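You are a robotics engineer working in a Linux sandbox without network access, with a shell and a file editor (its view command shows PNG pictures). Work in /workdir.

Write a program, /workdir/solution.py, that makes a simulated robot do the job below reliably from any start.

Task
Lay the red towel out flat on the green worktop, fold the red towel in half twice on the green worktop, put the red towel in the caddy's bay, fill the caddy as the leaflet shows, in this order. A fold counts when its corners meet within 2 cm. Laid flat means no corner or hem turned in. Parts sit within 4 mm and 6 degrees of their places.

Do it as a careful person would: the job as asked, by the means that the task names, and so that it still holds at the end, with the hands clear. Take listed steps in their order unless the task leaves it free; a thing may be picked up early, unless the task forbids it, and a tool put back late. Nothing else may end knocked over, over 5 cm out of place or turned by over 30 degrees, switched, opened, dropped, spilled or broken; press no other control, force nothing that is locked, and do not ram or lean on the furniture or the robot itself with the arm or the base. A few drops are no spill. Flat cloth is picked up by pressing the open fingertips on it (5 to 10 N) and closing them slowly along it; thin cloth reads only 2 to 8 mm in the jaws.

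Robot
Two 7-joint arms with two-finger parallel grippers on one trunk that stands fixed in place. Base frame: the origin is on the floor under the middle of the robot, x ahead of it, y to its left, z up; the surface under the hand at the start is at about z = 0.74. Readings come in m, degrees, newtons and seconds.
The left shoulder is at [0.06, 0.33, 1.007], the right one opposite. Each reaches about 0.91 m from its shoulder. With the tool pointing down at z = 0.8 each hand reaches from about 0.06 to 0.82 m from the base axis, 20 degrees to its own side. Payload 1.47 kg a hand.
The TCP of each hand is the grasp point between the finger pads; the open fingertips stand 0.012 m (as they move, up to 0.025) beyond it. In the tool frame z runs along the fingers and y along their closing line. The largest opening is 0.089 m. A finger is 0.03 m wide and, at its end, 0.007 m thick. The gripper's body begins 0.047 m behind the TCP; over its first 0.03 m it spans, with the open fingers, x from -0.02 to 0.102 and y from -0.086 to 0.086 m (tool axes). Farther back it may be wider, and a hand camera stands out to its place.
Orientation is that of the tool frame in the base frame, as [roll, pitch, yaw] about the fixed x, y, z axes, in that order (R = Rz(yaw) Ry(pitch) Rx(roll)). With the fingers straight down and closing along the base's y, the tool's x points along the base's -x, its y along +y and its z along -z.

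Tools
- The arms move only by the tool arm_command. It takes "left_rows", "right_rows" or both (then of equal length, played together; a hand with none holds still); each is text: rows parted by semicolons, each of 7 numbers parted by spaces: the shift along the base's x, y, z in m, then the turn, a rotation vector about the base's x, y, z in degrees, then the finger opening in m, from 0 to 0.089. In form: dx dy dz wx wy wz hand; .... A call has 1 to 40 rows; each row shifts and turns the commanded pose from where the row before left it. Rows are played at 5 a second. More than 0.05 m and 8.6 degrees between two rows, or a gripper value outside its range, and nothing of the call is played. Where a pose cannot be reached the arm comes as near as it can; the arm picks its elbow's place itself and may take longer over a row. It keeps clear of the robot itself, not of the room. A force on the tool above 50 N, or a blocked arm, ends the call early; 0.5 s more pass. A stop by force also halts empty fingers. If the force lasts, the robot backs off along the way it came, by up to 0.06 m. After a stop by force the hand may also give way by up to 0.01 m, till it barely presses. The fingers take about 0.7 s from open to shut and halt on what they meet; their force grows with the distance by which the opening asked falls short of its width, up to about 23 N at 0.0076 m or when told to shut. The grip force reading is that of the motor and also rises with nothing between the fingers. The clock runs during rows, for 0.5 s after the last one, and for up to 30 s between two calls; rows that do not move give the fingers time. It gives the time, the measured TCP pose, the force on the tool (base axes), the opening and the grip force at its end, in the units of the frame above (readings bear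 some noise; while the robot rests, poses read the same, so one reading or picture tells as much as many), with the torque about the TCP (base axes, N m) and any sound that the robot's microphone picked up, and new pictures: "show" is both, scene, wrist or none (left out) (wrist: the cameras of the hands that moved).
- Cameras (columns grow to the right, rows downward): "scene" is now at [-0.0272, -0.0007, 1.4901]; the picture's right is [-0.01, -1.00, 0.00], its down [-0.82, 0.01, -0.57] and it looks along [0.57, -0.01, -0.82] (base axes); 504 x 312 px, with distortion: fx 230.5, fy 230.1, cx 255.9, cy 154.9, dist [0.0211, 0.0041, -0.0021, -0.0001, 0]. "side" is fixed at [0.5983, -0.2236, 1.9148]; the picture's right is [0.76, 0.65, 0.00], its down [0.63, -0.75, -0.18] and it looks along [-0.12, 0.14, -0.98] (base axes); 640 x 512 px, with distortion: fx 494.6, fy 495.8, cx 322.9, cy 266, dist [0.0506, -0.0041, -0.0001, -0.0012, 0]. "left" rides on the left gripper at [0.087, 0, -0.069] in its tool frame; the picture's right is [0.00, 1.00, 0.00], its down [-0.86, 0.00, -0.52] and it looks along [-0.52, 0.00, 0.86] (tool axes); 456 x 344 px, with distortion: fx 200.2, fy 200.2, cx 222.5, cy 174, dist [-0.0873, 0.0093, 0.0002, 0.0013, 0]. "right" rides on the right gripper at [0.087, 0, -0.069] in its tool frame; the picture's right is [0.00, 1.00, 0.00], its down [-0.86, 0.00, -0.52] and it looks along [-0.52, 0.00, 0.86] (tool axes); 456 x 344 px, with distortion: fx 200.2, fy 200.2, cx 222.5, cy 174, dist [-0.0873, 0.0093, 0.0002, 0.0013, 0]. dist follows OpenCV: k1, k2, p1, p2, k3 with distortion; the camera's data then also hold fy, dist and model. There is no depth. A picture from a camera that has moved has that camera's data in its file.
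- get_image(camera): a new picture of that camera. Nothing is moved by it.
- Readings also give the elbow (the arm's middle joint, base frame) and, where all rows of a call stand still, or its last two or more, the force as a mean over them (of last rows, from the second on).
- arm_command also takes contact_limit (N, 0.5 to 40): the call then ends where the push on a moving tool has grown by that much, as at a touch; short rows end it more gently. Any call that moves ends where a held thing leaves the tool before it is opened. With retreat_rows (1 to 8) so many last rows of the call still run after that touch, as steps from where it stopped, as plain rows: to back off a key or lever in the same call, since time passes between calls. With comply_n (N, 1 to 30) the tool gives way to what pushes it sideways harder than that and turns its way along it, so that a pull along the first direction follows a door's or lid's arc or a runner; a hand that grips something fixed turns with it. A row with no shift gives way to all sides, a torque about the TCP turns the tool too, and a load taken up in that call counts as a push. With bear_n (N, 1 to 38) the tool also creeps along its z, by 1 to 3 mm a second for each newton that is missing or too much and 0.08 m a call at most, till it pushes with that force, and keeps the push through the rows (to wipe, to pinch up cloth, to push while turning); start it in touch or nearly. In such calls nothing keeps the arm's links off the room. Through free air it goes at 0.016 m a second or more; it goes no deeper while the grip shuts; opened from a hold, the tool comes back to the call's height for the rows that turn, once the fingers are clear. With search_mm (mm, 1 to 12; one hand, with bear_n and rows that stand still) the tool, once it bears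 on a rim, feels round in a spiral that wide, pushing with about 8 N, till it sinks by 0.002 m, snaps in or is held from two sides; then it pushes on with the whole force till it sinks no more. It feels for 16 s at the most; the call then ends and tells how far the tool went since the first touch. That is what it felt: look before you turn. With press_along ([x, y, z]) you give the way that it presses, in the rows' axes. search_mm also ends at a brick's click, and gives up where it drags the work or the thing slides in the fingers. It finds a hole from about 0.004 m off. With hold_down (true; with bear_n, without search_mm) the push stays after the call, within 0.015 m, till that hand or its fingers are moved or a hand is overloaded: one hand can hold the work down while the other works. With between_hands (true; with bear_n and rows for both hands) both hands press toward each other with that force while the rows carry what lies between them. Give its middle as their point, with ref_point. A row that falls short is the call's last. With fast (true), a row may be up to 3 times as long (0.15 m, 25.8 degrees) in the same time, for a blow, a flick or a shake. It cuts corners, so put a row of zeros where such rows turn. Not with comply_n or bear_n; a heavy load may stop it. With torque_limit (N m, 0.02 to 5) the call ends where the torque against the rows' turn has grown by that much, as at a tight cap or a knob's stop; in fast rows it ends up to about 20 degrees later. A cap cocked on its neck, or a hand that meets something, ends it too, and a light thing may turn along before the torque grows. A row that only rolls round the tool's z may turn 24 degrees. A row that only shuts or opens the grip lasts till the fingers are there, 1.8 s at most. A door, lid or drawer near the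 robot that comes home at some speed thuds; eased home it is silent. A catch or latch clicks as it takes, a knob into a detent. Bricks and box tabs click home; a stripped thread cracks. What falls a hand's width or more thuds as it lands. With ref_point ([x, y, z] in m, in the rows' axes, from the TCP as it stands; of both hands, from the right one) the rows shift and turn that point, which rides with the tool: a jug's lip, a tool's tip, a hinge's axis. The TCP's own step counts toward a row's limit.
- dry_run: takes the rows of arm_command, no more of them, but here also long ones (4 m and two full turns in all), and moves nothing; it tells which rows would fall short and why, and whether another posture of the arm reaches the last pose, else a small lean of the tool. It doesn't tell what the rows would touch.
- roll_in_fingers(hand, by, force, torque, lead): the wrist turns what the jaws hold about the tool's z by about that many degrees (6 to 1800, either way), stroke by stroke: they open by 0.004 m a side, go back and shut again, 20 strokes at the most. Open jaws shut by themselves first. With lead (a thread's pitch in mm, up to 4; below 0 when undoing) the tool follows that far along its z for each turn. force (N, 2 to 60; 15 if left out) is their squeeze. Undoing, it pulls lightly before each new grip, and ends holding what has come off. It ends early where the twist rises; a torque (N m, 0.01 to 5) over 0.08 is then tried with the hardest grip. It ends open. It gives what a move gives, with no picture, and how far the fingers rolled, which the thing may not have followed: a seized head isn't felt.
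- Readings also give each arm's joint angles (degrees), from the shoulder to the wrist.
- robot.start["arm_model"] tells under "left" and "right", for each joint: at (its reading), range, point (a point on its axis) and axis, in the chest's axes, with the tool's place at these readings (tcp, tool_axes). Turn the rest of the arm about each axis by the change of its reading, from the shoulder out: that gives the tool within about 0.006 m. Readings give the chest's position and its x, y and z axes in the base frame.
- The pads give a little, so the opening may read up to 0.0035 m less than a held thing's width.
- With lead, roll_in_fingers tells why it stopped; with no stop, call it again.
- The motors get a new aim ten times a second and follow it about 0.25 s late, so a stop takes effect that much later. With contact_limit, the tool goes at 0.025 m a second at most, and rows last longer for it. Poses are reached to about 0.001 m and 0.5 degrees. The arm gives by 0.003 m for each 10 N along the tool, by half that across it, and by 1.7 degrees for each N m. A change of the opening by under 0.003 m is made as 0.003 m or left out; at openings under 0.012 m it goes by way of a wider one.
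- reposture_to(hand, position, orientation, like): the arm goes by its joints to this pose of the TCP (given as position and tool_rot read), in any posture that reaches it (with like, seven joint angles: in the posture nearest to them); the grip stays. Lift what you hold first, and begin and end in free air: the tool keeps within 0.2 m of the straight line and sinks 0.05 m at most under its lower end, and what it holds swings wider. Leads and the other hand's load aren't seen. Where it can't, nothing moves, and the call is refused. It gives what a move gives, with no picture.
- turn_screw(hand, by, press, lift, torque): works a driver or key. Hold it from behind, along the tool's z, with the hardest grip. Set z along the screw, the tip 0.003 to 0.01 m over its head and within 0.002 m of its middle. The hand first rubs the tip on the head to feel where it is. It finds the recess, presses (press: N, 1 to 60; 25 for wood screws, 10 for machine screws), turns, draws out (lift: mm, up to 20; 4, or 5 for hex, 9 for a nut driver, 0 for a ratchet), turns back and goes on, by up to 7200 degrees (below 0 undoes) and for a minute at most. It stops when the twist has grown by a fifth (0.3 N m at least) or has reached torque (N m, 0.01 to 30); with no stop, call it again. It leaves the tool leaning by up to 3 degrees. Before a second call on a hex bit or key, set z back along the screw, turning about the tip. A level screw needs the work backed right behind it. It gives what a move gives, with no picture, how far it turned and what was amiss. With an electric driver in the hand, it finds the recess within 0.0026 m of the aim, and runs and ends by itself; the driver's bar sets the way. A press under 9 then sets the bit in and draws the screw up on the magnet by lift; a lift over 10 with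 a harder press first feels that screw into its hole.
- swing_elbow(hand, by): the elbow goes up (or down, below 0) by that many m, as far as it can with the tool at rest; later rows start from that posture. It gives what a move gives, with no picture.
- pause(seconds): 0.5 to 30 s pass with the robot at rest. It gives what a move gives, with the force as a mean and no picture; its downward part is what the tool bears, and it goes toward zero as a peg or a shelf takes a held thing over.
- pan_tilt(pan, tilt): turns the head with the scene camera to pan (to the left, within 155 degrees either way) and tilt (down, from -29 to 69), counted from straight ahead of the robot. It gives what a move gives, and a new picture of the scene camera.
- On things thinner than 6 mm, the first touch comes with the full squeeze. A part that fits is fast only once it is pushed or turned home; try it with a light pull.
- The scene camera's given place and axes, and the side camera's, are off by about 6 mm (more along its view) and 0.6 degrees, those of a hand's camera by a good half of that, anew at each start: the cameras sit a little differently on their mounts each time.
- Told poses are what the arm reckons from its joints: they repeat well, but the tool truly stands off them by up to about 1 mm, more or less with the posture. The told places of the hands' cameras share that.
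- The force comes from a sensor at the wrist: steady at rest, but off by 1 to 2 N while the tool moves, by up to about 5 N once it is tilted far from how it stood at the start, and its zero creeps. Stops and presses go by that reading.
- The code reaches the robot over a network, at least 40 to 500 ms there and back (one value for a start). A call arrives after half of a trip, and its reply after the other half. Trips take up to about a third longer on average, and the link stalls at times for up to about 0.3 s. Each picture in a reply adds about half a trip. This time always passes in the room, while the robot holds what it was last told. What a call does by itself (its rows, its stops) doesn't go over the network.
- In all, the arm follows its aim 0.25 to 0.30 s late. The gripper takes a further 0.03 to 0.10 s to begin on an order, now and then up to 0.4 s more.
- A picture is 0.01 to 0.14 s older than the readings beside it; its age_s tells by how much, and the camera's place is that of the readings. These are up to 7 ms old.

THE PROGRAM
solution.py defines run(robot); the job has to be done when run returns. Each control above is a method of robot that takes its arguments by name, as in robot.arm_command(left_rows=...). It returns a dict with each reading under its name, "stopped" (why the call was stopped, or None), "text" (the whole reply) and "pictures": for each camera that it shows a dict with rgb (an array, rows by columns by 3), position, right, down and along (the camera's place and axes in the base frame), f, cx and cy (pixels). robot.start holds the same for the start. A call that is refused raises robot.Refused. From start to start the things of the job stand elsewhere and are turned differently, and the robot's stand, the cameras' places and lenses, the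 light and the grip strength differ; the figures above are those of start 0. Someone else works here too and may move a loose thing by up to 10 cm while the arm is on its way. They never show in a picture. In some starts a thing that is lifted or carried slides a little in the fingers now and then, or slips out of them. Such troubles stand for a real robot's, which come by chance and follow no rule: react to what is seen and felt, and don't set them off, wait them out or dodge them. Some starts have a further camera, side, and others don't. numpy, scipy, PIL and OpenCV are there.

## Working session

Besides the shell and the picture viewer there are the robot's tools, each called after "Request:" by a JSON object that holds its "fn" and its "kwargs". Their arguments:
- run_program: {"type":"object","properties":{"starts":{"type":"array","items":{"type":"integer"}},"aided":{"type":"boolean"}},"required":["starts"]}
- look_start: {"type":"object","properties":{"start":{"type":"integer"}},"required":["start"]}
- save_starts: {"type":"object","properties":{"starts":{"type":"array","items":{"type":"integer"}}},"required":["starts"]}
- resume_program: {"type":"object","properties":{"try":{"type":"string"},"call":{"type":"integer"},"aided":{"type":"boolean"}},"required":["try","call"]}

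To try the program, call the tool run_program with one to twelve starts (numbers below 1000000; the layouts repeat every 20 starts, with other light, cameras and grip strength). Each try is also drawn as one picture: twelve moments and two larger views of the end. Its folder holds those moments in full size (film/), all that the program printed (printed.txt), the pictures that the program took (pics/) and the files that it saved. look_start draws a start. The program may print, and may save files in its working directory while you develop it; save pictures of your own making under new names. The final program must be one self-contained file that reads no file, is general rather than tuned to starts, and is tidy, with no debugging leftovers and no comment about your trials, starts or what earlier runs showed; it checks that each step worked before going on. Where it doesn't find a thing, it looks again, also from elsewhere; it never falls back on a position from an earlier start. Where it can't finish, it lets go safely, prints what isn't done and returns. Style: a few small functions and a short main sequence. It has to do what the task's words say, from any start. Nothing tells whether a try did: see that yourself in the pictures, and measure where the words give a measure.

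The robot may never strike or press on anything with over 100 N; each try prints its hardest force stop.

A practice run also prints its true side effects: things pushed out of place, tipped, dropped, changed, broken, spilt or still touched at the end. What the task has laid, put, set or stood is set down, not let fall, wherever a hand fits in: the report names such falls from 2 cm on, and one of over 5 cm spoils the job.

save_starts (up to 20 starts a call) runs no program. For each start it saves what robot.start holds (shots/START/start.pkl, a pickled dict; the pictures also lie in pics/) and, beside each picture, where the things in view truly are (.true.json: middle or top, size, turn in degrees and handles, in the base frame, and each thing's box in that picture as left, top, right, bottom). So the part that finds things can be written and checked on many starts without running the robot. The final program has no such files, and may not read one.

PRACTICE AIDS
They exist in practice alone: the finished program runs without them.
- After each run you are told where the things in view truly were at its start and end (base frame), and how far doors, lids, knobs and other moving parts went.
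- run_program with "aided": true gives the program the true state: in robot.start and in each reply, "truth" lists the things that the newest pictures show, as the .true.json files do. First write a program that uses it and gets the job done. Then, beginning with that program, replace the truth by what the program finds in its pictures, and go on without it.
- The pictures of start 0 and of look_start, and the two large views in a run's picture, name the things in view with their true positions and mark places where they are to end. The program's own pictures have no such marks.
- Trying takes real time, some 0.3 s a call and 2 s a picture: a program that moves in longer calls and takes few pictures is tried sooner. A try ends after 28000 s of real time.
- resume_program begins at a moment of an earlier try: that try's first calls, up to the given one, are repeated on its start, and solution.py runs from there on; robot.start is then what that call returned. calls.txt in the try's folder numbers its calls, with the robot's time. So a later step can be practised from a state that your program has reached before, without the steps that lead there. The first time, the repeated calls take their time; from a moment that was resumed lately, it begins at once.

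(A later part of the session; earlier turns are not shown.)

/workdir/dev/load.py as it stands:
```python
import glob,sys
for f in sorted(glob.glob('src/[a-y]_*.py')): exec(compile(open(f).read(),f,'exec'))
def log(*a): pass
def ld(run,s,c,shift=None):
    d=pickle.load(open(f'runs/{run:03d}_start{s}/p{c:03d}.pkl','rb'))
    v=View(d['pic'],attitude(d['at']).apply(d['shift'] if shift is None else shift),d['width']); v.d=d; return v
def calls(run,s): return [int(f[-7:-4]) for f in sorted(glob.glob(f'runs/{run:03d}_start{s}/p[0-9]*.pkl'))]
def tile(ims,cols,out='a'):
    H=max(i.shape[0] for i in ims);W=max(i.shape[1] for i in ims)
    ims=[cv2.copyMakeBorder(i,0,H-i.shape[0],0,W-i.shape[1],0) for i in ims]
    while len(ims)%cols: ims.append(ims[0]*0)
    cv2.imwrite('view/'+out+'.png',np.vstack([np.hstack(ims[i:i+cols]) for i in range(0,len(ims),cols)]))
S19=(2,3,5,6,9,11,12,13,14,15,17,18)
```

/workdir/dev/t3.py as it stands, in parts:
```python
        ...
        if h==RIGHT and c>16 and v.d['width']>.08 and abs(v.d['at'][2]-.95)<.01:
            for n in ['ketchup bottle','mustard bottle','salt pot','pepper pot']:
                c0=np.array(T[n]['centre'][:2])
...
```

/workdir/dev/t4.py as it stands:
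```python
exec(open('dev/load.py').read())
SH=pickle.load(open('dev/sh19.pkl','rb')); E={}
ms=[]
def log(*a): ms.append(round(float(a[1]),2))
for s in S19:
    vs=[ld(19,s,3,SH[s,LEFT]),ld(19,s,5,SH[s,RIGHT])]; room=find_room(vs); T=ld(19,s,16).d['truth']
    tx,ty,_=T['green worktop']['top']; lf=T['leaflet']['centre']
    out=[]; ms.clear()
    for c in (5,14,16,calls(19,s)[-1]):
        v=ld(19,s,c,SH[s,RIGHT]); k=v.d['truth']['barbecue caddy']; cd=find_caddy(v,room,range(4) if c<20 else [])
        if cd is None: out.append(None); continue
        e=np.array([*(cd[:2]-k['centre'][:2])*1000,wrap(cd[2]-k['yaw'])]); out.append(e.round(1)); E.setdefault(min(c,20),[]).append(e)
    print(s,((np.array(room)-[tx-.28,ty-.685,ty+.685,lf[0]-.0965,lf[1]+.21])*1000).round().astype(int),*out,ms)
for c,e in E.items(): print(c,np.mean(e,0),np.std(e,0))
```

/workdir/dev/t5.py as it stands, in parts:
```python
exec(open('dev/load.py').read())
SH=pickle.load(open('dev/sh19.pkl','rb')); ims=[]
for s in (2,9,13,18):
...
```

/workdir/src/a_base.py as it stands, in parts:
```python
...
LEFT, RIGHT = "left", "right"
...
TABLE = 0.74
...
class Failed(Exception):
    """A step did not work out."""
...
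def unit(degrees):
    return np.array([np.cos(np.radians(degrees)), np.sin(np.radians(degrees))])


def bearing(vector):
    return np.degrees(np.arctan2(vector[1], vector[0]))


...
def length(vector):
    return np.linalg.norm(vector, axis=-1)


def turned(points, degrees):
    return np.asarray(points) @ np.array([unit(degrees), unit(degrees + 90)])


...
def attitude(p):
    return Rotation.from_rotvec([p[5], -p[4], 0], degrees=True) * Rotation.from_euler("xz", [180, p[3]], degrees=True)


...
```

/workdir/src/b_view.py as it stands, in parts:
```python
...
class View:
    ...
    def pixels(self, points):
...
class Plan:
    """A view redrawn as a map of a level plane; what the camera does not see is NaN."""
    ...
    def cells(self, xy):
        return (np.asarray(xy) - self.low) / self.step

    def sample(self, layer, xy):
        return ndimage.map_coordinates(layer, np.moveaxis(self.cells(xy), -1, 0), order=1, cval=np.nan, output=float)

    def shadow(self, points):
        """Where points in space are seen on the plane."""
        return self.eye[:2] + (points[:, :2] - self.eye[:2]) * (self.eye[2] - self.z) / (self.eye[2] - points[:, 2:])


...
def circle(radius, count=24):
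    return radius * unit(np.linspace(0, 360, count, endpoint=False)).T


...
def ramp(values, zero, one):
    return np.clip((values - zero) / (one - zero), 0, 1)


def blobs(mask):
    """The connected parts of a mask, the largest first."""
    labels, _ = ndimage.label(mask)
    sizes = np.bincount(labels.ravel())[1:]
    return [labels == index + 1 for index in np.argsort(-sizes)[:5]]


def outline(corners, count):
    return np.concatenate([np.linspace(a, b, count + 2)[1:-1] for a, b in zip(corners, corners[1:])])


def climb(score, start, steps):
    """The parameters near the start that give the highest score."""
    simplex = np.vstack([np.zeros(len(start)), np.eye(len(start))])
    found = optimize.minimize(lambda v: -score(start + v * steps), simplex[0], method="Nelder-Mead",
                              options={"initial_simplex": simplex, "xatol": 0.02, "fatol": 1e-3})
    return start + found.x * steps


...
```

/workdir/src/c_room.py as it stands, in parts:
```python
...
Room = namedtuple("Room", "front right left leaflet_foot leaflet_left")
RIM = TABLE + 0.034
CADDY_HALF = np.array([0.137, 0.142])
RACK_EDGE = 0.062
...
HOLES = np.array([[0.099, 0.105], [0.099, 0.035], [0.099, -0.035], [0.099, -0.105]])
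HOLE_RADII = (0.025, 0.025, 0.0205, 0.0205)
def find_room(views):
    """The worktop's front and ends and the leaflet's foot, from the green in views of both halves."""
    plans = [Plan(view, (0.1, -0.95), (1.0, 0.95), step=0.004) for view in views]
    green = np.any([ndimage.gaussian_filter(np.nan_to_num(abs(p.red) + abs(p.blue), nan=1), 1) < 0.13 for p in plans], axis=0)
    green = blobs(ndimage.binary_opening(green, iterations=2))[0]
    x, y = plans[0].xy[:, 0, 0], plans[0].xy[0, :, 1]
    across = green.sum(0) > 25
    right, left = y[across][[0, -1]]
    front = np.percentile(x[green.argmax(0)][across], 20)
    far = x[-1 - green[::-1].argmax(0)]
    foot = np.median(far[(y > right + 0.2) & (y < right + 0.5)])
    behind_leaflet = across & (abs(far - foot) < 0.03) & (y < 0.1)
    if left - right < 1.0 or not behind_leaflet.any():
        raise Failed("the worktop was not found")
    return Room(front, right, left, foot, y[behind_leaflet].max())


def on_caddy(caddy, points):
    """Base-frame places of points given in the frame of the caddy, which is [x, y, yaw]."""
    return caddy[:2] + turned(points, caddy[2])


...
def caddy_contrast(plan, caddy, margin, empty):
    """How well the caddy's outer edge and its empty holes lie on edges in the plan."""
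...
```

View /workdir/view/a.png

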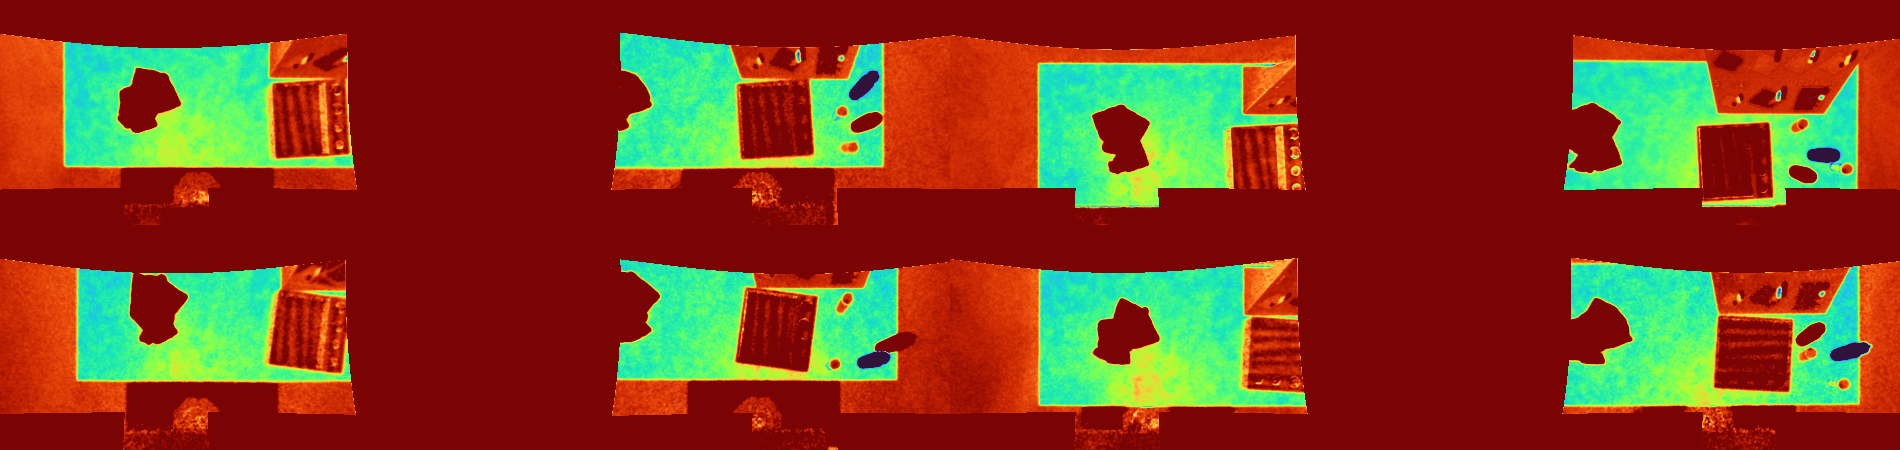

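```bash
cd /workdir && python3 - <<'E'
s=open('src/c_room.py').read()
a=s.index('    green = np.any('); b=s.index('def on_caddy')
s=s[:a]+'''    green = np.any([ndimage.gaussian_filter(np.nan_to_num(abs(p.red) + abs(p.blue), nan=1), 1) < 0.14 for p in plans], axis=0)
    green = np.any(blobs(ndimage.binary_opening(green, iterations=2), 400) or [green], axis=0)
    x, y = plans[0].xy[:, 0, 0], plans[0].xy[0, :, 1]
    across = green.sum(0) > 25
    if across.sum() < 150:
        raise Failed("the worktop was not found")
    right, left = y[across][[0, -1]]
    front = np.percentile(x[green.argmax(0)][across], 10)
    foot = np.percentile(x[-1 - green[::-1].argmax(0)][across & (abs(y - right - 0.26) < 0.07)], 85)
    beside_leaflet = green[abs(x - foot - 0.025) < 0.015].any(0) & (y > right + 0.35)
    return Room(front, right, left, foot, y[beside_leaflet.argmax()])


'''+s[b:]
open('src/c_room.py','w').write(s)
s=open('src/b_view.py').read()
a=s.index('def blobs('); b=s.index('def outline(')
s=s[:a]+'''def blobs(mask, least):
    """The connected parts of a mask that have at least so many cells, the largest first."""
    labels, _ = ndimage.label(mask)
    sizes = np.bincount(labels.ravel())[1:]
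    return [labels == index + 1 for index in np.argsort(-sizes) if sizes[index] >= least]


'''+s[b:]
open('src/b_view.py','w').write(s)
E
time python3 dev/t4.py | sed 's/  */ /g'
```

```text
2 [-6 -1 9 4 -4] [2.1 2.5 0.5] [1.4 1.7 0.4] [1.7 1.2 0.3] [2.6 1.9 0.7] [0.71, 0.74, 0.71, 0.53]
3 [-4 -5 5 4 -5] [-1.5 -0.7 -0.4] [-1.1 -0.7 -0.3] [-0.6 -1.1 -0.5] [-0.4 -0.7 -0.1] [0.82, 0.78, 0.78, 0.44]
5 [ -2 -3 -1 5 -10] [ 2.1 -0.2 -0.6] [ 1.2 -0.5 -0.7] [ 1.9 -0.6 -0.8] [ 1.9 -0.2 0.1] [0.85, 0.75, 0.77, 0.33]
6 [-4 -3 11 3 2] [ 1. 0. -0.7] [-0.1 -0.3 -0.7] [ 1.3 0.3 -0.8] [ 1.8 0.4 -0.3] [0.72, 0.7, 0.73, 0.69]
9 [-4 3 9 3 8] [ 3.6 4.1 -0.2] [ 2.5 1.8 -0.4] [ 3.5 3.6 -0.2] [3.8 2.8 0. ] [0.8, 0.82, 0.78, 0.5]
11 [-2 -5 9 1 0] [-0.1 -1.2 -0.4] [-0.4 -0.4 -0.3] [-0.3 -1.5 -0.5] [1.3 0.4 0. ] [0.63, 0.8, 0.74, 0.43]
12 [-4 1 3 3 -6] [ 1. 1.9 -0.8] [ 0.2 1.1 -0.6] [ 1.1 0.1 -0.8] [ 1.7 2.2 -0.4] [0.65, 0.73, 0.72, 0.43]
13 [-4 -7 7 7 2] [ 2.5 0.2 -0.7] [ 1.4 -0.1 -0.9] [ 2.6 1.3 -1. ] [ 3.2 1. -0.6] [0.76, 0.67, 0.78, 0.43]
14 [-6 -7 7 3 0] [ 0.7 -0.7 -0.5] [-0. -0.6 -0.5] [-0.1 -0.7 -0.5] [ 2.9 -1. 0.4] [0.74, 0.71, 0.68, 0.36]
15 [-4 -5 9 7 -2] [ 1.2 0.2 -0.5] [ 0.4 -1. -0.8] [ 2.3 0.3 -0.7] [1.6 0.6 0.1] [0.77, 0.82, 0.75, 0.48]
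17 [-6 -3 3 10 -1] [ 3.5 2.8 -0.4] [ 2.4 1.9 -0.5] [ 2.3 3.1 -0.5] [3.2 1.8 0.4] [0.76, 0.73, 0.7, 0.48]
18 [-8 -5 9 7 4] [ 2.7 2.1 -0.4] [ 1.9 1.6 -0.4] [ 1.4 0.3 -0.5] [ 2.9 0.4 -0.1] [0.79, 0.72, 0.77, 0.37]
5 [ 1.574 0.915 -0.431] [1.413 1.615 0.321]
14 [ 0.812 0.379 -0.471] [1.088 1.101 0.311]
16 [ 1.428 0.54 -0.553] [1.195 1.507 0.315]
20 [2.215 0.803 0.019] [1.095 1.117 0.357]
real	0m23.113s
user	0m22.892s
sys	0m0.508s
```

```bash
cd /workdir && cat > dev/t6.py <<'E'
exec(open('dev/load.py').read())
SH=pickle.load(open('dev/sh19.pkl','rb')); D=[]; W=[]
for s in S19:
    v=ld(19,s,14,SH[s,RIGHT]); k=v.d['truth']['barbecue caddy']; c=np.array([*k['centre'][:2],k['yaw']]); p=Plan(v,c[:2]-.22,c[:2]+.22,RIM)
    for m in(.004,.0015): c=climb(lambda q:caddy_contrast(p,q,m,[]),c,np.array([1,1,300])*m)
    def hs(q,m=.0012): return np.nansum(np.tanh((p.sample(p.light,on_caddy(c,q[:2]+circle(q[2]+m,48)))-p.sample(p.light,on_caddy(c,q[:2]+circle(q[2]-m,48))))/.6))
    D.append([climb(hs,np.array([*h,r]),.001)*1000 for h,r in zip(HOLES,HOLE_RADII)])
    def ed(q,m=.0012): return np.nansum(np.tanh((p.sample(p.red,on_caddy(c,outline(box(*q-m),16)))-p.sample(p.red,on_caddy(c,outline(box(*q+m),16))))/.3))
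    W.append([*climb(ed,CADDY_HALF,.001)*1000,*(c-[*k['centre'][:2],k['yaw']])*[1000,1000,1]])
print(np.mean(D,0),np.std(D,0),np.mean(W,0),np.std(W,0),sep='\n')
R=[]
for s in S19:
    T=ld(19,s,calls(19,s)[-1]).d['truth']; k=T['barbecue caddy']
    q=[turned(np.array(T[n]['centre'][:2])-k['centre'][:2],-k['yaw'])*1000 for n in ['ketchup bottle','mustard bottle','salt pot','pepper pot']]
    if s not in(2,6,17): R.append(q)
print(np.mean(R,0))
E
python3 dev/t6.py
```

```text
[[  99.462  102.866   24.143]
 [  99.339   31.684   24.13 ]
 [  99.244  -38.331   19.554]
 [  99.226 -104.4     19.142]]
[[0.372 0.314 0.275]
 [0.348 0.308 0.23 ]
 [0.387 0.441 0.204]
 [0.417 0.501 0.379]]
[137.693 142.382   2.344   0.36   -0.211]
[0.361 0.404 1.122 1.195 0.343]
[[  99.171  103.627]
 [  99.175   33.245]
 [  98.818  -37.252]
 [  99.042 -104.683]]
```

```bash
cd /workdir && sed -i 's/^HOLES = .*/HOLES = np.array([[0.0992, 0.1037], [0.0992, 0.0327], [0.0992, -0.0374], [0.0992, -0.1037]])/; s/^HOLE_RADII = .*/HOLE_RADII = (0.0242, 0.0242, 0.0195, 0.0195)/' src/c_room.py && cat > src/d_items.py <<'E'


# ---------------------------------------------------------------- finding the condiments

def is_red(plan):
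    return ramp(plan.red, 0.75, 1.2)


def is_yellow(plan):
    return ramp(-plan.blue, 0.3, 1.1)


def is_black(plan):
    return ramp(-plan.light, 0.6, 1.2) * ramp(plan.red, 0.5, 0.3)


def is_silvery(plan):
    """Grey or white, told against the sheen of the worktop nearby."""
    pale = ndimage.gaussian_filter(np.nan_to_num(plan.red + plan.blue), 1)
    bare = plan.seen & (abs(pale) < 0.13) & (abs(plan.red) < 0.1)
    sheen = ndimage.uniform_filter(pale * bare, 70) / (ndimage.uniform_filter(bare * 1.0, 70) + 1e-3)
    return ramp(pale, sheen + 0.03, 0.19) * ramp(plan.red, 0.3, 0.22) * ramp(plan.light, -0.8, -0.5)


# A part is a colour test and a convex profile of (height, radius) pairs; grip is the TCP's height over the foot.
Item = namedtuple("Item", "name radius height grip parts")
BOTTLE = [(0.001, 0.022), (0.004, 0.0235), (0.1, 0.0235), (0.126, 0.0175)]
NOZZLE = [(0.126, 0.007), (0.156, 0.002)]
POT = [(0.001, 0.0185), (0.058, 0.0185)]
CAP = [(0.068, 0.019), (0.083, 0.013)]
LEAFLET_ORDER = (
    Item("ketchup bottle", 0.0235, 0.156, 0.114, [(is_red, BOTTLE), (is_red, NOZZLE)]),
    Item("mustard bottle", 0.0235, 0.156, 0.114, [(is_yellow, BOTTLE), (is_yellow, NOZZLE)]),
    Item("salt pot", 0.019, 0.083, 0.068, [(is_silvery, POT), (is_silvery, CAP)]),
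    Item("pepper pot", 0.019, 0.083, 0.068, [(is_black, POT), (is_silvery, CAP)]),
)
UP = np.array([0.0, 0.0, 1.0])
Place = namedtuple("Place", "foot axis")


def surface(profile, place):
    """Points on the rings of a profile that is set on a place."""
    first = np.cross(place.axis, [1, 0, 0] if abs(place.axis[2]) > 0.5 else UP)
    frame = np.array([first, np.cross(place.axis, first)]) / length(first)
    return np.vstack([place.foot + height * place.axis + circle(radius) @ frame for height, radius in profile])


def silhouette_match(plan, colours, item, place):
    """The sum, and the mean, over the item's silhouette of +1 for the right colour and -1 for another."""
    hulls = [plan.cells(plan.shadow(surface(profile, place))) for _, profile in item.parts]
    low = np.clip(np.vstack(hulls).min(0).astype(int) - 2, 0, plan.seen.shape)
    window = tuple(slice(a, max(b, a)) for a, b in zip(low, np.vstack(hulls).max(0).astype(int) + 3))
    total = area = 0.0
    covered = np.zeros(plan.seen[window].shape)
    for (test, _), hull in zip(item.parts[::-1], hulls[::-1]):
        mask = np.zeros(covered.shape, np.uint8)
        polygon = cv2.convexHull(np.int32((hull - low)[:, ::-1] * 16))
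        if mask.size:
            cv2.fillConvexPoly(mask, polygon, 255, cv2.LINE_AA, 4)
        share = np.maximum(mask / 255 - covered, 0)
        covered += share
        total += np.sum(share * colours[test][window])
        area += share.sum()
    return total, total / max(area, 1000)


def find_item(view, room, item, near=None, floor=TABLE):
    """The item's place, standing or lying, or None."""
    low, high = np.array([room.front - 0.08, room.right - 0.06]), np.array([room.front + 0.5, room.leaflet_left + 0.35])
    plan = Plan(view, *((low, high) if near is None else (near - 0.15, near + 0.15)))
    x, y = np.moveaxis(plan.xy, -1, 0)
    leaflet = (x > room.leaflet_foot - 0.012) & (y < room.leaflet_left + 0.02) & (y > room.right + 0.1)
    on_worktop = (x > room.front + 0.01) & (y > room.right + 0.012) & ~leaflet
    colours = {test: np.nan_to_num(2 * test(plan) - 1) for test, _ in item.parts}
    for test in {is_silvery, is_black} & set(colours):
        colours[test] = np.where(on_worktop, colours[test], np.minimum(colours[test], 0))

    def place_of(v):
        if len(v) == 2:
            return Place(np.append(v, floor), UP)
        return Place(np.array([*(v[:2] - unit(v[2]) * item.height / 2), floor + item.radius]), np.append(unit(v[2]), 0))

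    def match(v):
        return silhouette_match(plan, colours, item, place_of(v))

    fits = []
    for blob in blobs(ndimage.binary_opening(colours[item.parts[0][0]] > 0, iterations=3) & on_worktop, 150)[:4]:
        seen_at = plan.xy[blob].mean(0)
        standing, lying = (seen_at + (plan.eye[:2] - seen_at) * up / (plan.eye[2] - TABLE) for up in (0.4 * item.height, item.radius))
        lying = max((np.append(lying, a) for a in range(0, 360, 15)), key=match)
        for start in (standing, lying, lying + [0, 0, 180]):
            steps = np.array([0.01, 0.01, 10])[:len(start)]
            fits.append(climb(lambda v: match(v)[0] / 1000, start, steps))
    fits = [v for v in fits if match(v)[1] > 0.4]
    log('item', item.name, [(v.round(3), np.round(match(v), 2)) for v in fits])  #DEV
    return place_of(max(fits, key=match)) if fits else None
E
cat > dev/t7.py <<'E'
exec(open('dev/load.py').read())
SH=pickle.load(open('dev/sh19.pkl','rb')); E={}
last=[None]
def log(*a): last[0]=a
for s in S19:
    room=find_room([ld(19,s,3,SH[s,LEFT]),ld(19,s,5,SH[s,RIGHT])]); out=[]
    for c in calls(19,s):
        v=ld(19,s,c)
        if v.d['hand']!=RIGHT: continue
        v=ld(19,s,c,SH[s,RIGHT]); T=v.d['truth']
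        for it in LEAFLET_ORDER:
            if it.name not in T: continue
            t=T[it.name]; c0=np.array(t['centre'][:2]); pre=c>16 and v.d['width']>.08 and abs(v.d['at'][2]-.95)<.01 and length(c0-v.d['at'][:2])<.01
            if not(c in(5,16) or pre): continue
            p=find_item(v,room,it,c0 if pre else None)
            k=(it.name[0],min(c,17))
            if p is None or p.axis[2]<1 or length(p.foot[:2]-c0)>.01: print(s,c,it.name,c0,'->',p,last[0][2]); continue
            e=(p.foot[:2]-c0)*1000; E.setdefault(k,[]).append([*turned(e,-v.d['at'][3]),max(last[0][2],key=lambda f:f[1][0])[1][1]])
for k,e in sorted(E.items()): print(k,len(e),np.mean(e,0).round(2),np.std(e,0).round(1),np.min(e,0)[2])
E
time python3 dev/t7.py | sed 's/  */ /g; s/array//g' | cut -c1-330
```

```text
2 5 pepper pot [ 0.527 -0.498] -> None []
2 16 ketchup bottle [ 0.487 -0.582] -> None []
2 16 salt pot [ 0.402 -0.536] -> Place(foot=([ 0.778, -0.075, 0.759]), axis=([-0.818, -0.575, 0. ])) [(([ 0.738, -0.123]), ([3340.08, 0.66])), (([ 0.744, -0.099, 215.094]), ([3737.15, 0.82])), (([ 0.749, -0.096, 396.817]), ([3689.21, 0.82])), (([ 0.403, -0.535]), ([1487.24, 0.67])), (([ 0.531, -0.497]), ([1330.93, 0.74]))]
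2 16 pepper pot [ 0.527 -0.498] -> None []
2 55 pepper pot [ 0.527 -0.498] -> None []
3 16 ketchup bottle [ 0.433 -0.594] -> None []
3 16 salt pot [ 0.457 -0.489] -> Place(foot=([ 0.72 , -0.111, 0.759]), axis=([-0.814, -0.58 , 0. ])) [(([ 0.672, -0.162]), ([2096.16, 0.44])), (([ 0.687, -0.135, 215.479]), ([2442.54, 0.55])), (([ 0.696, -0.129, 395.829]), ([2437.14, 0.55])), (([ 0.457, -0.49 ]), ([1448.8 , 0.85]))]
3 67 pepper pot [ 0.558 -0.584] -> None []
5 16 salt pot [ 0.565 -0.631] -> Place(foot=([ 0.775, -0.147, 0.759]), axis=([-0.816, -0.578, 0. ])) [(([ 0.725, -0.2 ]), ([2192.04, 0.45])), (([ 0.741, -0.171, 215.299]), ([2651.72, 0.59])), (([ 0.75 , -0.165, 395.831]), ([2633.95, 0.59])), (([ 0.568, -0.632]), ([1878.68, 0.76])), (([ 0.544, -0.515]), ([1243.77, 0.66]))]
5 16 pepper pot [ 0.539 -0.517] -> None []
5 65 pepper pot [ 0.539 -0.517] -> None []
6 16 ketchup bottle [ 0.455 -0.509] -> None []
6 16 pepper pot [ 0.573 -0.514] -> None []
6 55 pepper pot [ 0.573 -0.514] -> None []
9 16 ketchup bottle [ 0.308 -0.537] -> None []
9 16 pepper pot [ 0.326 -0.692] -> None []
9 67 pepper pot [ 0.326 -0.692] -> None []
11 5 ketchup bottle [ 0.387 -0.423] -> None []
11 16 ketchup bottle [ 0.387 -0.423] -> None []
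11 16 salt pot [ 0.503 -0.452] -> Place(foot=([ 0.615, -0.138, 0.759]), axis=([0.804, 0.595, 0. ])) [(([ 0.638, -0.12 , 216.692]), ([2071.3 , 0.46])), (([ 0.648, -0.113, 396.506]), ([2071.64, 0.47])), (([ 0.506, -0.45 ]), ([1505.92, 0.64]))]
11 16 pepper pot [ 0.494 -0.591] -> None []
11 69 pepper pot [ 0.494 -0.591] -> None []
12 5 salt pot [ 0.536 -0.424] -> Place(foot=([ 0.755, -0.033, 0.759]), axis=([-0.941, -0.339, 0. ])) [(([ 0.711, -0.06 ]), ([2527.46, 0.66])), (([ 0.716, -0.047, 199.825]), ([3088.16, 0.77])), (([ 0.724, -0.044, 382.321]), ([3008.05, 0.78])), (([ 0.538, -0.422]), ([1887.3, 0.8]))]
12 16 mustard bottle [ 0.433 -0.45 ] -> None []
12 16 salt pot [ 0.536 -0.424] -> Place(foot=([ 0.726, -0.022, 0.759]), axis=([-0.803, -0.596, 0. ])) [(([ 0.684, -0.072]), ([2747.73, 0.54])), (([ 0.692, -0.046, 216.563]), ([3178.45, 0.69])), (([ 0.7 , -0.041, 398.065]), ([3152.31, 0.7 ])), (([ 0.538, -0.422]), ([1627.85, 0.75]))]
12 67 pepper pot [ 0.327 -0.501] -> None []
13 5 ketchup bottle [ 0.502 -0.673] -> Place(foot=([ 0.54 , -0.79 , 0.763]), axis=([-0.286, 0.958, 0. ])) [(([ 0.505, -0.679]), ([3989.79, 0.54])), (([ 0.518, -0.715, 106.617]), ([4283.75, 0.65])), (([ 0.524, -0.737, 285.601]), ([4161.77, 0.6 ]))]
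13 5 pepper pot [ 0.431 -0.472] -> None []
13 16 salt pot [ 0.656 -0.513] -> Place(foot=([ 0.827, -0.144, 0.759]), axis=([-0.799, -0.601, 0. ])) [(([ 0.662, -0.513]), ([1937.69, 0.82])), (([ 0.794, -0.169, 216.947]), ([1988.7 , 0.44])), (([ 0.805, -0.16 , 396.734]), ([1987.07, 0.45])), (([ 0.428, -0.468]), ([1101.53, 0.47]))]
13 16 pepper pot [ 0.431 -0.472] -> None []
13 67 pepper pot [ 0.431 -0.472] -> None []
14 5 ketchup bottle [ 0.288 -0.48 ] -> None []
14 16 ketchup bottle [ 0.288 -0.48 ] -> None []
14 16 mustard bottle [ 0.402 -0.519] -> None []
14 16 salt pot [ 0.321 -0.585] -> Place(foot=([ 0.671, -0.107, 0.759]), axis=([-0.77 , -0.638, 0. ])) [(([ 0.648, -0.125, 39.803]), ([2329.62, 0.51])), (([ 0.639, -0.133, 219.621]), ([2330.95, 0.5 ])), (([ 0.321, -0.586]), ([1365.42, 0.63]))]
14 16 pepper pot [ 0.436 -0.624] -> None []
14 67 pepper pot [ 0.436 -0.624] -> None []
15 5 pepper pot [ 0.47 -0.562] -> None []
15 16 ketchup bottle [ 0.502 -0.676] -> None []
15 16 mustard bottle [ 0.548 -0.515] -> None []
15 16 salt pot [ 0.647 -0.497] -> Place(foot=([ 0.821, -0.154, 0.759]), axis=([-0.783, -0.623, 0. ])) [(([ 0.778, -0.209]), ([2669.3 , 0.51])), (([ 0.795, -0.176, 39.158]), ([3055.66, 0.67])), (([ 0.789, -0.18 , 218.506]), ([3074.18, 0.67])), (([ 0.652, -0.495]), ([1510.04, 0.61])), (([ 0.468, -0.561]), ([1274.58, 0.65]))]
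15 16 pepper pot [ 0.47 -0.562] -> None []
15 69 pepper pot [ 0.47 -0.562] -> None []
17 5 salt pot [ 0.608 -0.574] -> Place(foot=([ 0.791, -0.656, 0.759]), axis=([-0.914, 0.406, 0. ])) [(([ 0.616, -0.575]), ([2194.71, 0.65])), (([ 0.626, -0.584, 312.375]), ([1757.5 , 0.45])), (([ 0.621, -0.578, 492.622]), ([1756.25, 0.45])), (([ 0.741, -0.625]), ([1926.15, 0.46])), (([ 0.753, -0.639, 156.034]), ([2607.41, 0.62])
17 16 ketchup bottle [ 0.553 -0.493] -> None []
17 16 mustard bottle [ 0.378 -0.523] -> None []
17 16 salt pot [ 0.608 -0.574] -> Place(foot=([ 0.772, -0.176, 0.759]), axis=([-0.83 , -0.557, 0. ])) [(([ 0.723, -0.225]), ([2081.3 , 0.45])), (([ 0.737, -0.199, 213.872]), ([2431.65, 0.55])), (([ 0.746, -0.193, 394.6 ]), ([2424.69, 0.55])), (([ 0.614, -0.572]), ([2029.58, 0.82])), (([ 0.534, -0.592]), ([974.72, 0.47]))]
17 16 pepper pot [ 0.529 -0.592] -> None []
17 63 pepper pot [ 0.529 -0.592] -> None []
18 16 ketchup bottle [ 0.533 -0.56 ] -> None []
18 16 salt pot [ 0.468 -0.564] -> Place(foot=([ 0.728, -0.189, 0.759]), axis=([-0.799, -0.601, 0. ])) [(([ 0.695, -0.214, 216.92 ]), ([2268.24, 0.5 ])), (([ 0.704, -0.207, 397.03 ]), ([2266.77, 0.51])), (([ 0.471, -0.562]), ([1517.14, 0.89]))]
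18 67 pepper pot [ 0.36 -0.676] -> None []
('k', 5) 9 [2.3 0.82 0.49] [1.7 2.1 0. ] 0.44
('k', 16) 3 [ 1.4 -0.32 0.48] [1.7 1.4 0. ] 0.43
('k', 17) 12 [-1.59 0.46 0.66] [1.3 0.8 0. ] 0.58
('m', 5) 12 [ 2.53 -0.44 0.69] [1.9 2.2 0.1] 0.47
('m', 16) 8 [ 1.23 -0.26 0.65] [2.3 1.4 0.1] 0.42
('m', 17) 12 [-1.43 0.7 0.85] [0.9 0.7 0. ] 0.81
('p', 5) 9 [ 3.05 -0.71 0.52] [1.7 2.6 0.1] 0.42
('p', 16) 3 [ 1.01 -1.11 0.46] [0.6 1. 0. ] 0.43
('s', 5) 10 [ 3.2 -0.86 0.8 ] [1.7 2.1 0. ] 0.73
('s', 16) 2 [3.48 1.31 0.72] [2.3 3.3 0.1] 0.65
('s', 17) 12 [-0.42 0.76 0.78] [1. 0.9 0. ] 0.73
real	0m40.893s
user	0m38.922s
sys	0m2.593s
```

```bash
cd /workdir && cat > dev/t8.py <<'E'
exec(open('dev/load.py').read())
SH=pickle.load(open('dev/sh19.pkl','rb')); ims=[]; ims2=[]
for s,c,i in [(3,16,0),(14,16,1),(3,18,0),(11,5,0),(3,67,3),(5,16,3),(13,5,3),(17,5,2),(3,49,2)]:
    if c not in calls(19,s): c=min(calls(19,s),key=lambda q:abs(q-c))
    v=ld(19,s,c,SH[s,RIGHT]); it=LEAFLET_ORDER[i]; c0=np.array(v.d['truth'][it.name]['centre'][:2])
    pl=Place(np.append(c0,TABLE),UP); p=Plan(v,c0-.1,c0+.1); m=p.shadow(np.array([[*c0,TABLE+it.height*.55]]))[0]; p=Plan(v,m-.07,m+.07,step=.00067)
    r,cc=v.pixels(np.dstack([p.xy,p.xy[...,0]*0+TABLE])).astype(np.float32); im=cv2.remap(v.picture['rgb'],cc,r,1)[...,::-1].copy()
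    L=[np.nan_to_num(t(p)) for t,_ in it.parts]; l=np.uint8(255*np.dstack([L[0],L[1],L[0]]))
    for _,pr in it.parts:
        h=cv2.convexHull(np.int32(p.cells(p.shadow(surface(pr,pl)))[:,::-1]*16))
        for q in(im,l): cv2.polylines(q,[h],True,(255,128,0),1,cv2.LINE_AA,4)
    ims.append(im); ims2.append(l)
tile(ims+ims2,9)
E
python3 dev/t8.py
```

```text
(no output)
```

View /workdir/view/a.png

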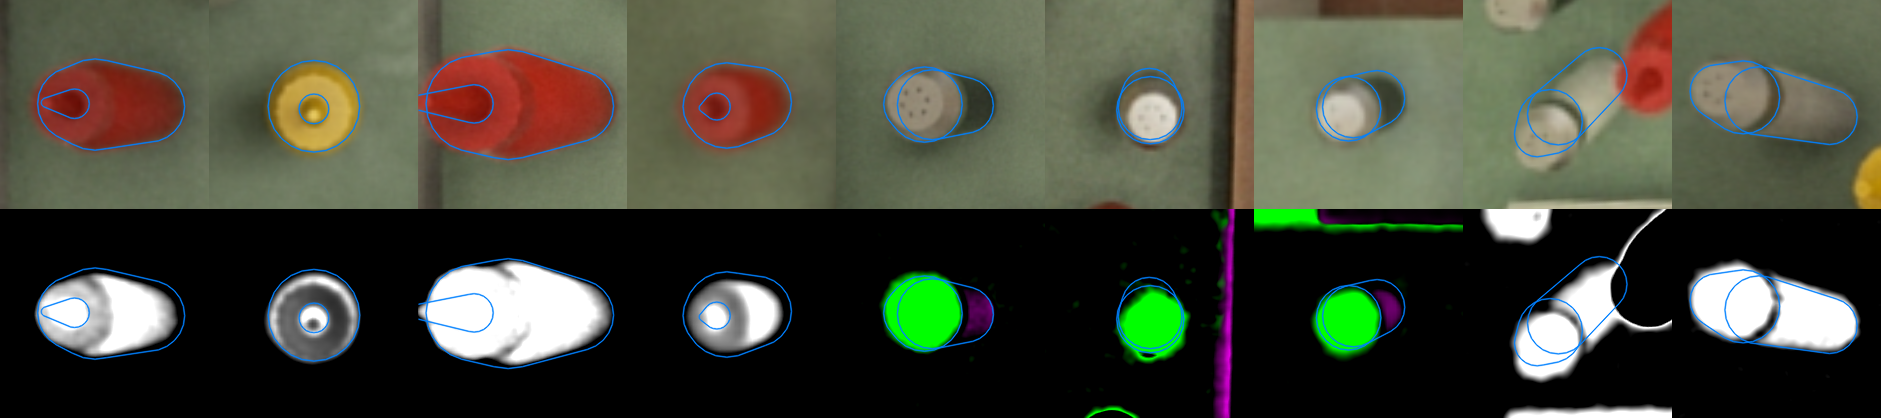

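```bash
cd /workdir && cat > src/d_items.py <<'E'


# ---------------------------------------------------------------- finding the condiments

def worktop_nearby(plan, layer):
    """What a layer reads on the bare worktop round each cell."""
    bare = (abs(plan.red) < 0.09) & (abs(plan.red + plan.blue) < 0.13) & (plan.light > -0.6)
    return ndimage.uniform_filter(np.where(bare, layer, 0), 70) / (ndimage.uniform_filter(bare * 1.0, 70) + 1e-3)


def is_red(plan):
    return ramp(plan.red, 0.35, 0.85)


def is_yellow(plan):
    return ramp(-plan.blue, 0.15, 0.6) * ramp(plan.red, 0.7, 0.5)


def is_black(plan):
    return ramp(worktop_nearby(plan, plan.light) - plan.light, 0.2, 0.6) * ramp(plan.red, 0.35, 0.2)


def is_silvery(plan):
    pale = plan.red + plan.blue
    return ramp(pale, worktop_nearby(plan, pale) + 0.04, 0.2) * ramp(plan.red, 0.28, 0.2) * ramp(plan.light, -0.7, -0.4)


# A part is a colour test and a convex profile of (height, radius) pairs; grip is the TCP's height over the foot.
Item = namedtuple("Item", "name radius height grip parts")
BOTTLE = [(0.001, 0.022), (0.004, 0.0235), (0.1, 0.0235), (0.126, 0.0175)]
NOZZLE = [(0.126, 0.007), (0.156, 0.002)]
POT = [(0.001, 0.0185), (0.058, 0.0185)]
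CAP = [(0.068, 0.019), (0.083, 0.013)]
LEAFLET_ORDER = (
    Item("ketchup bottle", 0.0235, 0.156, 0.114, [(is_red, NOZZLE), (is_red, BOTTLE)]),
    Item("mustard bottle", 0.0235, 0.156, 0.114, [(is_yellow, NOZZLE), (is_yellow, BOTTLE)]),
    Item("salt pot", 0.019, 0.083, 0.068, [(is_silvery, CAP), (is_silvery, POT)]),
    Item("pepper pot", 0.019, 0.083, 0.068, [(is_silvery, CAP), (is_black, POT)]),
)
UP = np.array([0.0, 0.0, 1.0])
Place = namedtuple("Place", "foot axis")


def surface(profile, place):
    """Points on the rings of a profile that is set on a place."""
    first = np.cross(place.axis, [1, 0, 0] if abs(place.axis[2]) > 0.5 else UP)
    frame = np.array([first, np.cross(place.axis, first)]) / length(first)
    return np.vstack([place.foot + height * place.axis + circle(radius) @ frame for height, radius in profile])


def ground_under(caddy, xy, radius=0.0):
    """Height of what a thing of this radius rests on: the worktop, the towel in the bay, the rack or a hole's floor."""
    local = turned(xy - caddy[:2], -caddy[2])
    if (abs(local) > CADDY_HALF).any():
        return TABLE
    if local[0] < RACK_EDGE:
        return HOLE_FLOOR + 0.004
    in_hole = (length(HOLES - local) < 0.006) & (np.array(HOLE_RADII) > radius)
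    return HOLE_FLOOR if radius and in_hole.any() else RIM


def item_colours(plan, room, caddy, item):
    """For each part, +1 where its colour shows, -1 where another does, and 0 where that tells nothing."""
    x, y = np.moveaxis(plan.xy, -1, 0)
    beyond = (x < room.front + 0.01) | (x > room.leaflet_foot - 0.012) | (y < room.right + 0.012)
    over_caddy = (abs(turned(plan.xy - caddy[:2], -caddy[2])) < CADDY_HALF + 0.02).all(-1)
    doubtful = {is_red: over_caddy & (plan.red < 1.15), is_yellow: False, is_silvery: beyond, is_black: beyond}
    colours = [(np.nan_to_num(2 * test(plan) - 1), doubtful[test]) for test, _ in item.parts]
    return [np.where(doubt, np.minimum(colour, 0), colour) for colour, doubt in colours]


def silhouette_match(plan, colours, item, place):
    """For each part, the sum of its colour over its silhouette, and the silhouette's area."""
    hulls = [plan.cells(plan.shadow(surface(profile, place))) for _, profile in item.parts]
    low = np.maximum(np.vstack(hulls).min(0).astype(int) - 2, 0)
    window = tuple(slice(a, max(a, b)) for a, b in zip(low, np.vstack(hulls).max(0).astype(int) + 3))
    covered = np.zeros(plan.seen[window].shape)
    sums = np.zeros((len(hulls), 2))
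    for index, hull in enumerate(hulls if covered.size else []):
        mask = np.zeros(covered.shape, np.uint8)
        cv2.fillConvexPoly(mask, cv2.convexHull(np.int32((hull - low)[:, ::-1] * 16)), 255, cv2.LINE_AA, 4)
        share = np.maximum(mask / 255 - covered, 0)
        covered += share
        sums[index] = np.sum(share * colours[index][window]), np.sum(share * plan.seen[window])
    return sums


def item_guesses(plan, colours, item):
    """Rough middles of the item, standing (x, y) and lying (x, y, bearing), from the patches of its colours."""
    patches = ndimage.binary_opening(np.max(colours, axis=0) > 0, iterations=4)
    for patch in [p for p in blobs(patches, 400) if (colours[0][p] > 0).sum() > 150][:5]:
        seen_at = plan.xy[patch].mean(0)
        standing, lying = (seen_at + (plan.eye[:2] - seen_at) * up / (plan.eye[2] - TABLE) for up in (0.55 * item.height, item.radius))
        way = bearing(np.linalg.svd(plan.xy[patch] - seen_at, full_matrices=False)[2][0])
        yield from (standing, np.append(lying, way), np.append(lying, way + 180))


def find_item(views, room, caddy, item, guess=None):
    """The item's place, standing or lying, or None; with a guess it is only sought there."""
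    def place_of(v):
        if len(v) == 2:
            return Place(np.append(v, ground_under(caddy, v, item.radius)), UP)
        foot = v[:2] - unit(v[2]) * item.height / 2
        return Place(np.append(foot, ground_under(caddy, v[:2]) + item.radius), np.append(unit(v[2]), 0))

    def match(v):
        return sum(silhouette_match(plan, c, item, place_of(v)) for plan, c in zip(plans, colours))

    def convincing(sums):
        return sums[:, 0].sum() > 0.4 * sums[:, 1].sum() and sums[-1, 0] > 0.15 * sums[-1, 1] + 20

    window = [(room.front - 0.08, room.right - 0.06), (room.leaflet_foot + 0.1, room.leaflet_left + 0.35)]
    plans = [Plan(view, *(window if guess is None else (guess[:2] - 0.16, guess[:2] + 0.16))) for view in views]
    colours = [item_colours(plan, room, caddy, item) for plan in plans]
    guesses = [guess] if guess is not None else [g for plan, c in zip(plans, colours) for g in item_guesses(plan, c, item)]
    fits = [climb(lambda v: match(v)[:, 0].sum() / 1000, g, np.array([0.008, 0.008, 8])[:len(g)]) for g in guesses]
    log('item', item.name, [(v.round(3).tolist(), match(v).round().tolist()) for v in sorted(fits, key=lambda v: -match(v)[:, 0].sum())[:3]])  #DEV
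    fits = [v for v in fits if convincing(match(v))]
    return place_of(max(fits, key=lambda v: match(v)[:, 0].sum())) if fits else None
E
sed -i 's/^RIM = TABLE + 0.034/RIM, HOLE_FLOOR = TABLE + 0.034, TABLE + 0.006/' src/c_room.py
cat > dev/t7.py <<'E'
exec(open('dev/load.py').read())
SH=pickle.load(open('dev/sh19.pkl','rb')); E={}
last=[None]
def log(*a): last[0]=a
for s in S19:
    room=find_room([ld(19,s,3,SH[s,LEFT]),ld(19,s,5,SH[s,RIGHT])]); out=[]
    for c in calls(19,s):
        v=ld(19,s,c)
        if v.d['hand']!=RIGHT or c<16: continue
        v=ld(19,s,c,SH[s,RIGHT]); T=v.d['truth']; k=T['barbecue caddy']; cd=np.array([*k['centre'][:2],k['yaw']])
        for it in LEAFLET_ORDER:
            t=T[it.name]; c0=np.array(t['centre'][:2]); pre=c>16 and v.d['width']>.08 and abs(v.d['at'][2]-.95)<.01 and length(c0-v.d['at'][:2])<.01
            post=c>16 and v.d['width']>.08 and abs(v.d['at'][2]-.98)<.01 and length(c0-v.d['at'][:2])<.01
            if not(c==16 or pre or post): continue
            p=find_item([v] if c>16 else [v,ld(19,s,5,SH[s,RIGHT])],room,cd,it,c0+0.004 if c>16 else None)
            k=(it.name[0],'pre' if pre else 'post' if post else 'two')
            if p is None or p.axis[2]<1 or length(p.foot[:2]-c0)>.006: print(s,c,k,c0,'->',p and p.foot,last[0][2][:2]); continue
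            e=(p.foot[:2]-c0)*1000; m=np.array(last[0][2][0][1]); E.setdefault(k,[]).append([*turned(e,-v.d['at'][3]),m[:,0].sum()/m[:,1].sum(),m[1,0]/m[1,1]])
for k,e in sorted(E.items()): print(k,len(e),np.mean(e,0).round(2),np.std(e,0).round(1)[:2],np.min(e,0)[2:])
E
time python3 dev/t7.py | sed 's/  */ /g; s/\.0\b//g' | cut -c1-200 | tail -32
```

```text
11 16 ('k', 'two') [ 0.387 -0.423] -> None [([0.388, -0.424], [[472, 652], [1915, 5935]]), ([0.388, -0.424], [[472, 651], [1915, 5938]])]
11 33 ('k', 'post') [ 0.494 -0.326] -> None [([0.494, -0.311], [[925, 1191], [2095, 7055]])]
11 67 ('s', 'post') [ 0.353 -0.312] -> None [([0.353, -0.314], [[1734, 2044], [-26, 711]])]
11 82 ('p', 'post') [ 0.285 -0.307] -> None [([0.285, -0.309], [[1779, 2048], [-711, 723]])]
12 48 ('m', 'post') [ 0.482 -0.314] -> [ 0.482 -0.299 0.774] [([0.482, -0.299], [[1093, 1226], [4347, 7288]])]
12 65 ('s', 'post') [ 0.413 -0.312] -> None [([0.414, -0.315], [[1705, 2059], [123, 789]])]
12 82 ('p', 'post') [ 0.338 -0.309] -> None [([0.338, -0.311], [[1778, 2069], [-782, 796]])]
13 16 ('s', 'two') [ 0.656 -0.513] -> [ 0.662 -0.514 0.74 ] [([0.662, -0.514], [[2777, 3348], [1595, 2372]]), ([0.662, -0.514], [[2775, 3348], [1597, 2371]])]
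13 48 ('m', 'post') [ 0.584 -0.366] -> [ 0.586 -0.354 0.774] [([0.586, -0.354], [[1051, 1187], [4814, 7159]])]
13 65 ('s', 'post') [ 0.511 -0.349] -> None [([0.513, -0.351], [[1770, 2046], [100, 759]])]
13 80 ('p', 'post') [ 0.444 -0.341] -> None [([0.446, -0.342], [[1761, 2041], [-732, 746]])]
14 48 ('m', 'post') [ 0.41 -0.359] -> [ 0.411 -0.344 0.774] [([0.411, -0.344], [[1169, 1261], [4337, 7151]])]
14 65 ('s', 'post') [ 0.342 -0.345] -> None [([0.342, -0.345], [[1577, 2082], [-152, 695]])]
14 82 ('p', 'post') [ 0.266 -0.33 ] -> None [([0.266, -0.329], [[1751, 2089], [-692, 702]])]
15 50 ('m', 'post') [ 0.573 -0.405] -> [ 0.572 -0.391 0.774] [([0.572, -0.391], [[1113, 1241], [4597, 7284]])]
15 67 ('s', 'post') [ 0.499 -0.407] -> None [([0.5, -0.41], [[1722, 2069], [-56, 736]])]
15 82 ('p', 'post') [ 0.435 -0.405] -> None [([0.435, -0.408], [[1825, 2068], [-755, 769]])]
17 16 ('s', 'two') [ 0.608 -0.574] -> [ 0.615 -0.573 0.74 ] [([0.615, -0.573], [[2684, 3358], [1198, 2487]]), ([0.615, -0.573], [[2682, 3358], [1199, 2490]])]
17 76 ('p', 'post') [ 0.393 -0.371] -> None [([0.393, -0.374], [[1619, 2048], [-720, 727]])]
18 48 ('m', 'post') [ 0.373 -0.392] -> [ 0.374 -0.379 0.774] [([0.374, -0.379], [[1066, 1190], [4649, 7172]])]
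18 65 ('s', 'post') [ 0.378 -0.322] -> None [([0.377, -0.31], [[1642, 2618], [-519, 858]])]
18 82 ('p', 'post') [ 0.383 -0.255] -> None [([0.381, -0.245], [[1420, 2626], [-866, 890]])]
('k', 'post') 7 [-1.74 0.41 0.72 0.68] [1. 0.9] [0.674 0.635]
('k', 'pre') 12 [-2.6 0.56 0.93 0.93] [1.2 0.9] [0.911 0.914]
('k', 'two') 11 [ 2.24 -0.53 0.78 0.77] [1.7 1.9] [0.572 0.544]
('m', 'post') 3 [-2.04 1.17 0.98 0.98] [0.2 0.7] [0.973 0.974]
('m', 'pre') 12 [-2.22 0.69 0.97 0.98] [0.8 0.7] [0.961 0.967]
('m', 'two') 12 [ 2.02 -0.25 0.91 0.9 ] [1.9 1.5] [0.595 0.581]
('p', 'pre') 12 [-0.12 0.77 0.73 0.5 ] [0.9 0.7] [0.588 0.4 ]
('p', 'two') 12 [ 2.47 -0. 0.67 0.53] [1.4 1.6] [0.624 0.232]
('s', 'pre') 12 [-0.36 0.76 0.73 0.52] [1. 0.9] [0.662 0.457]
('s', 'two') 10 [2.54 0.25 0.7 0.55] [1.3 1.9] [0.607 0.391]
real	0m54.242s
user	0m52.628s
sys	0m2.359s
```

```bash
cd /workdir && cat > dev/t9.py <<'E'
exec(open('dev/load.py').read())
O={}
for s in S19:
    for c in calls(19,s):
        d=pickle.load(open(f'runs/019_start{s}/p{c:03d}.pkl','rb')); p=d['pic']; R=attitude(d['at']).inv()
        O.setdefault(c if c<17 else 17+(d['width']<.08),[]).append([*R.apply(p['position']-d['at'][:3])*1000,*R.apply(p['along'])*1000])
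for k,o in O.items(): print(k,np.mean(o,0).round(1),np.std(o,0).round(1))
E
python3 dev/t9.py
```

```text
3 [  86.7    0.   -69.6 -517.3   -0.1  855.8] [0.2 0.3 0.2 0.7 0.9 0.4]
5 [  87.2    0.2  -70.2 -517.3   -0.2  855.8] [0.3 0.3 0.3 0.9 0.7 0.6]
7 [  87.4    0.1  -69.8 -515.8    1.2  856.7] [0.3 0.4 0.6 1.3 1.4 0.8]
9 [  86.5   -0.2  -69.9 -516.3   -0.1  856.4] [0.4 0.3 0.4 0.9 1.  0.6]
12 [  86.6    0.3  -69.9 -517.2   -0.5  855.8] [0.4 0.4 0.7 1.1 1.1 0.7]
14 [  87.1   -0.1  -70.1 -517.5    1.4  855.7] [0.3 0.4 0.4 0.8 1.3 0.5]
16 [  87.     0.   -70.2 -517.3    0.8  855.8] [0.4 0.4 0.3 0.8 1.5 0.5]
17 [  86.7    0.   -70.3 -517.1    0.   855.9] [0.4 0.4 0.4 1.3 1.2 0.8]
18 [  86.5    0.   -70.2 -517.1   -0.3  855.9] [0.4 0.4 0.5 0.9 1.1 0.5]
```

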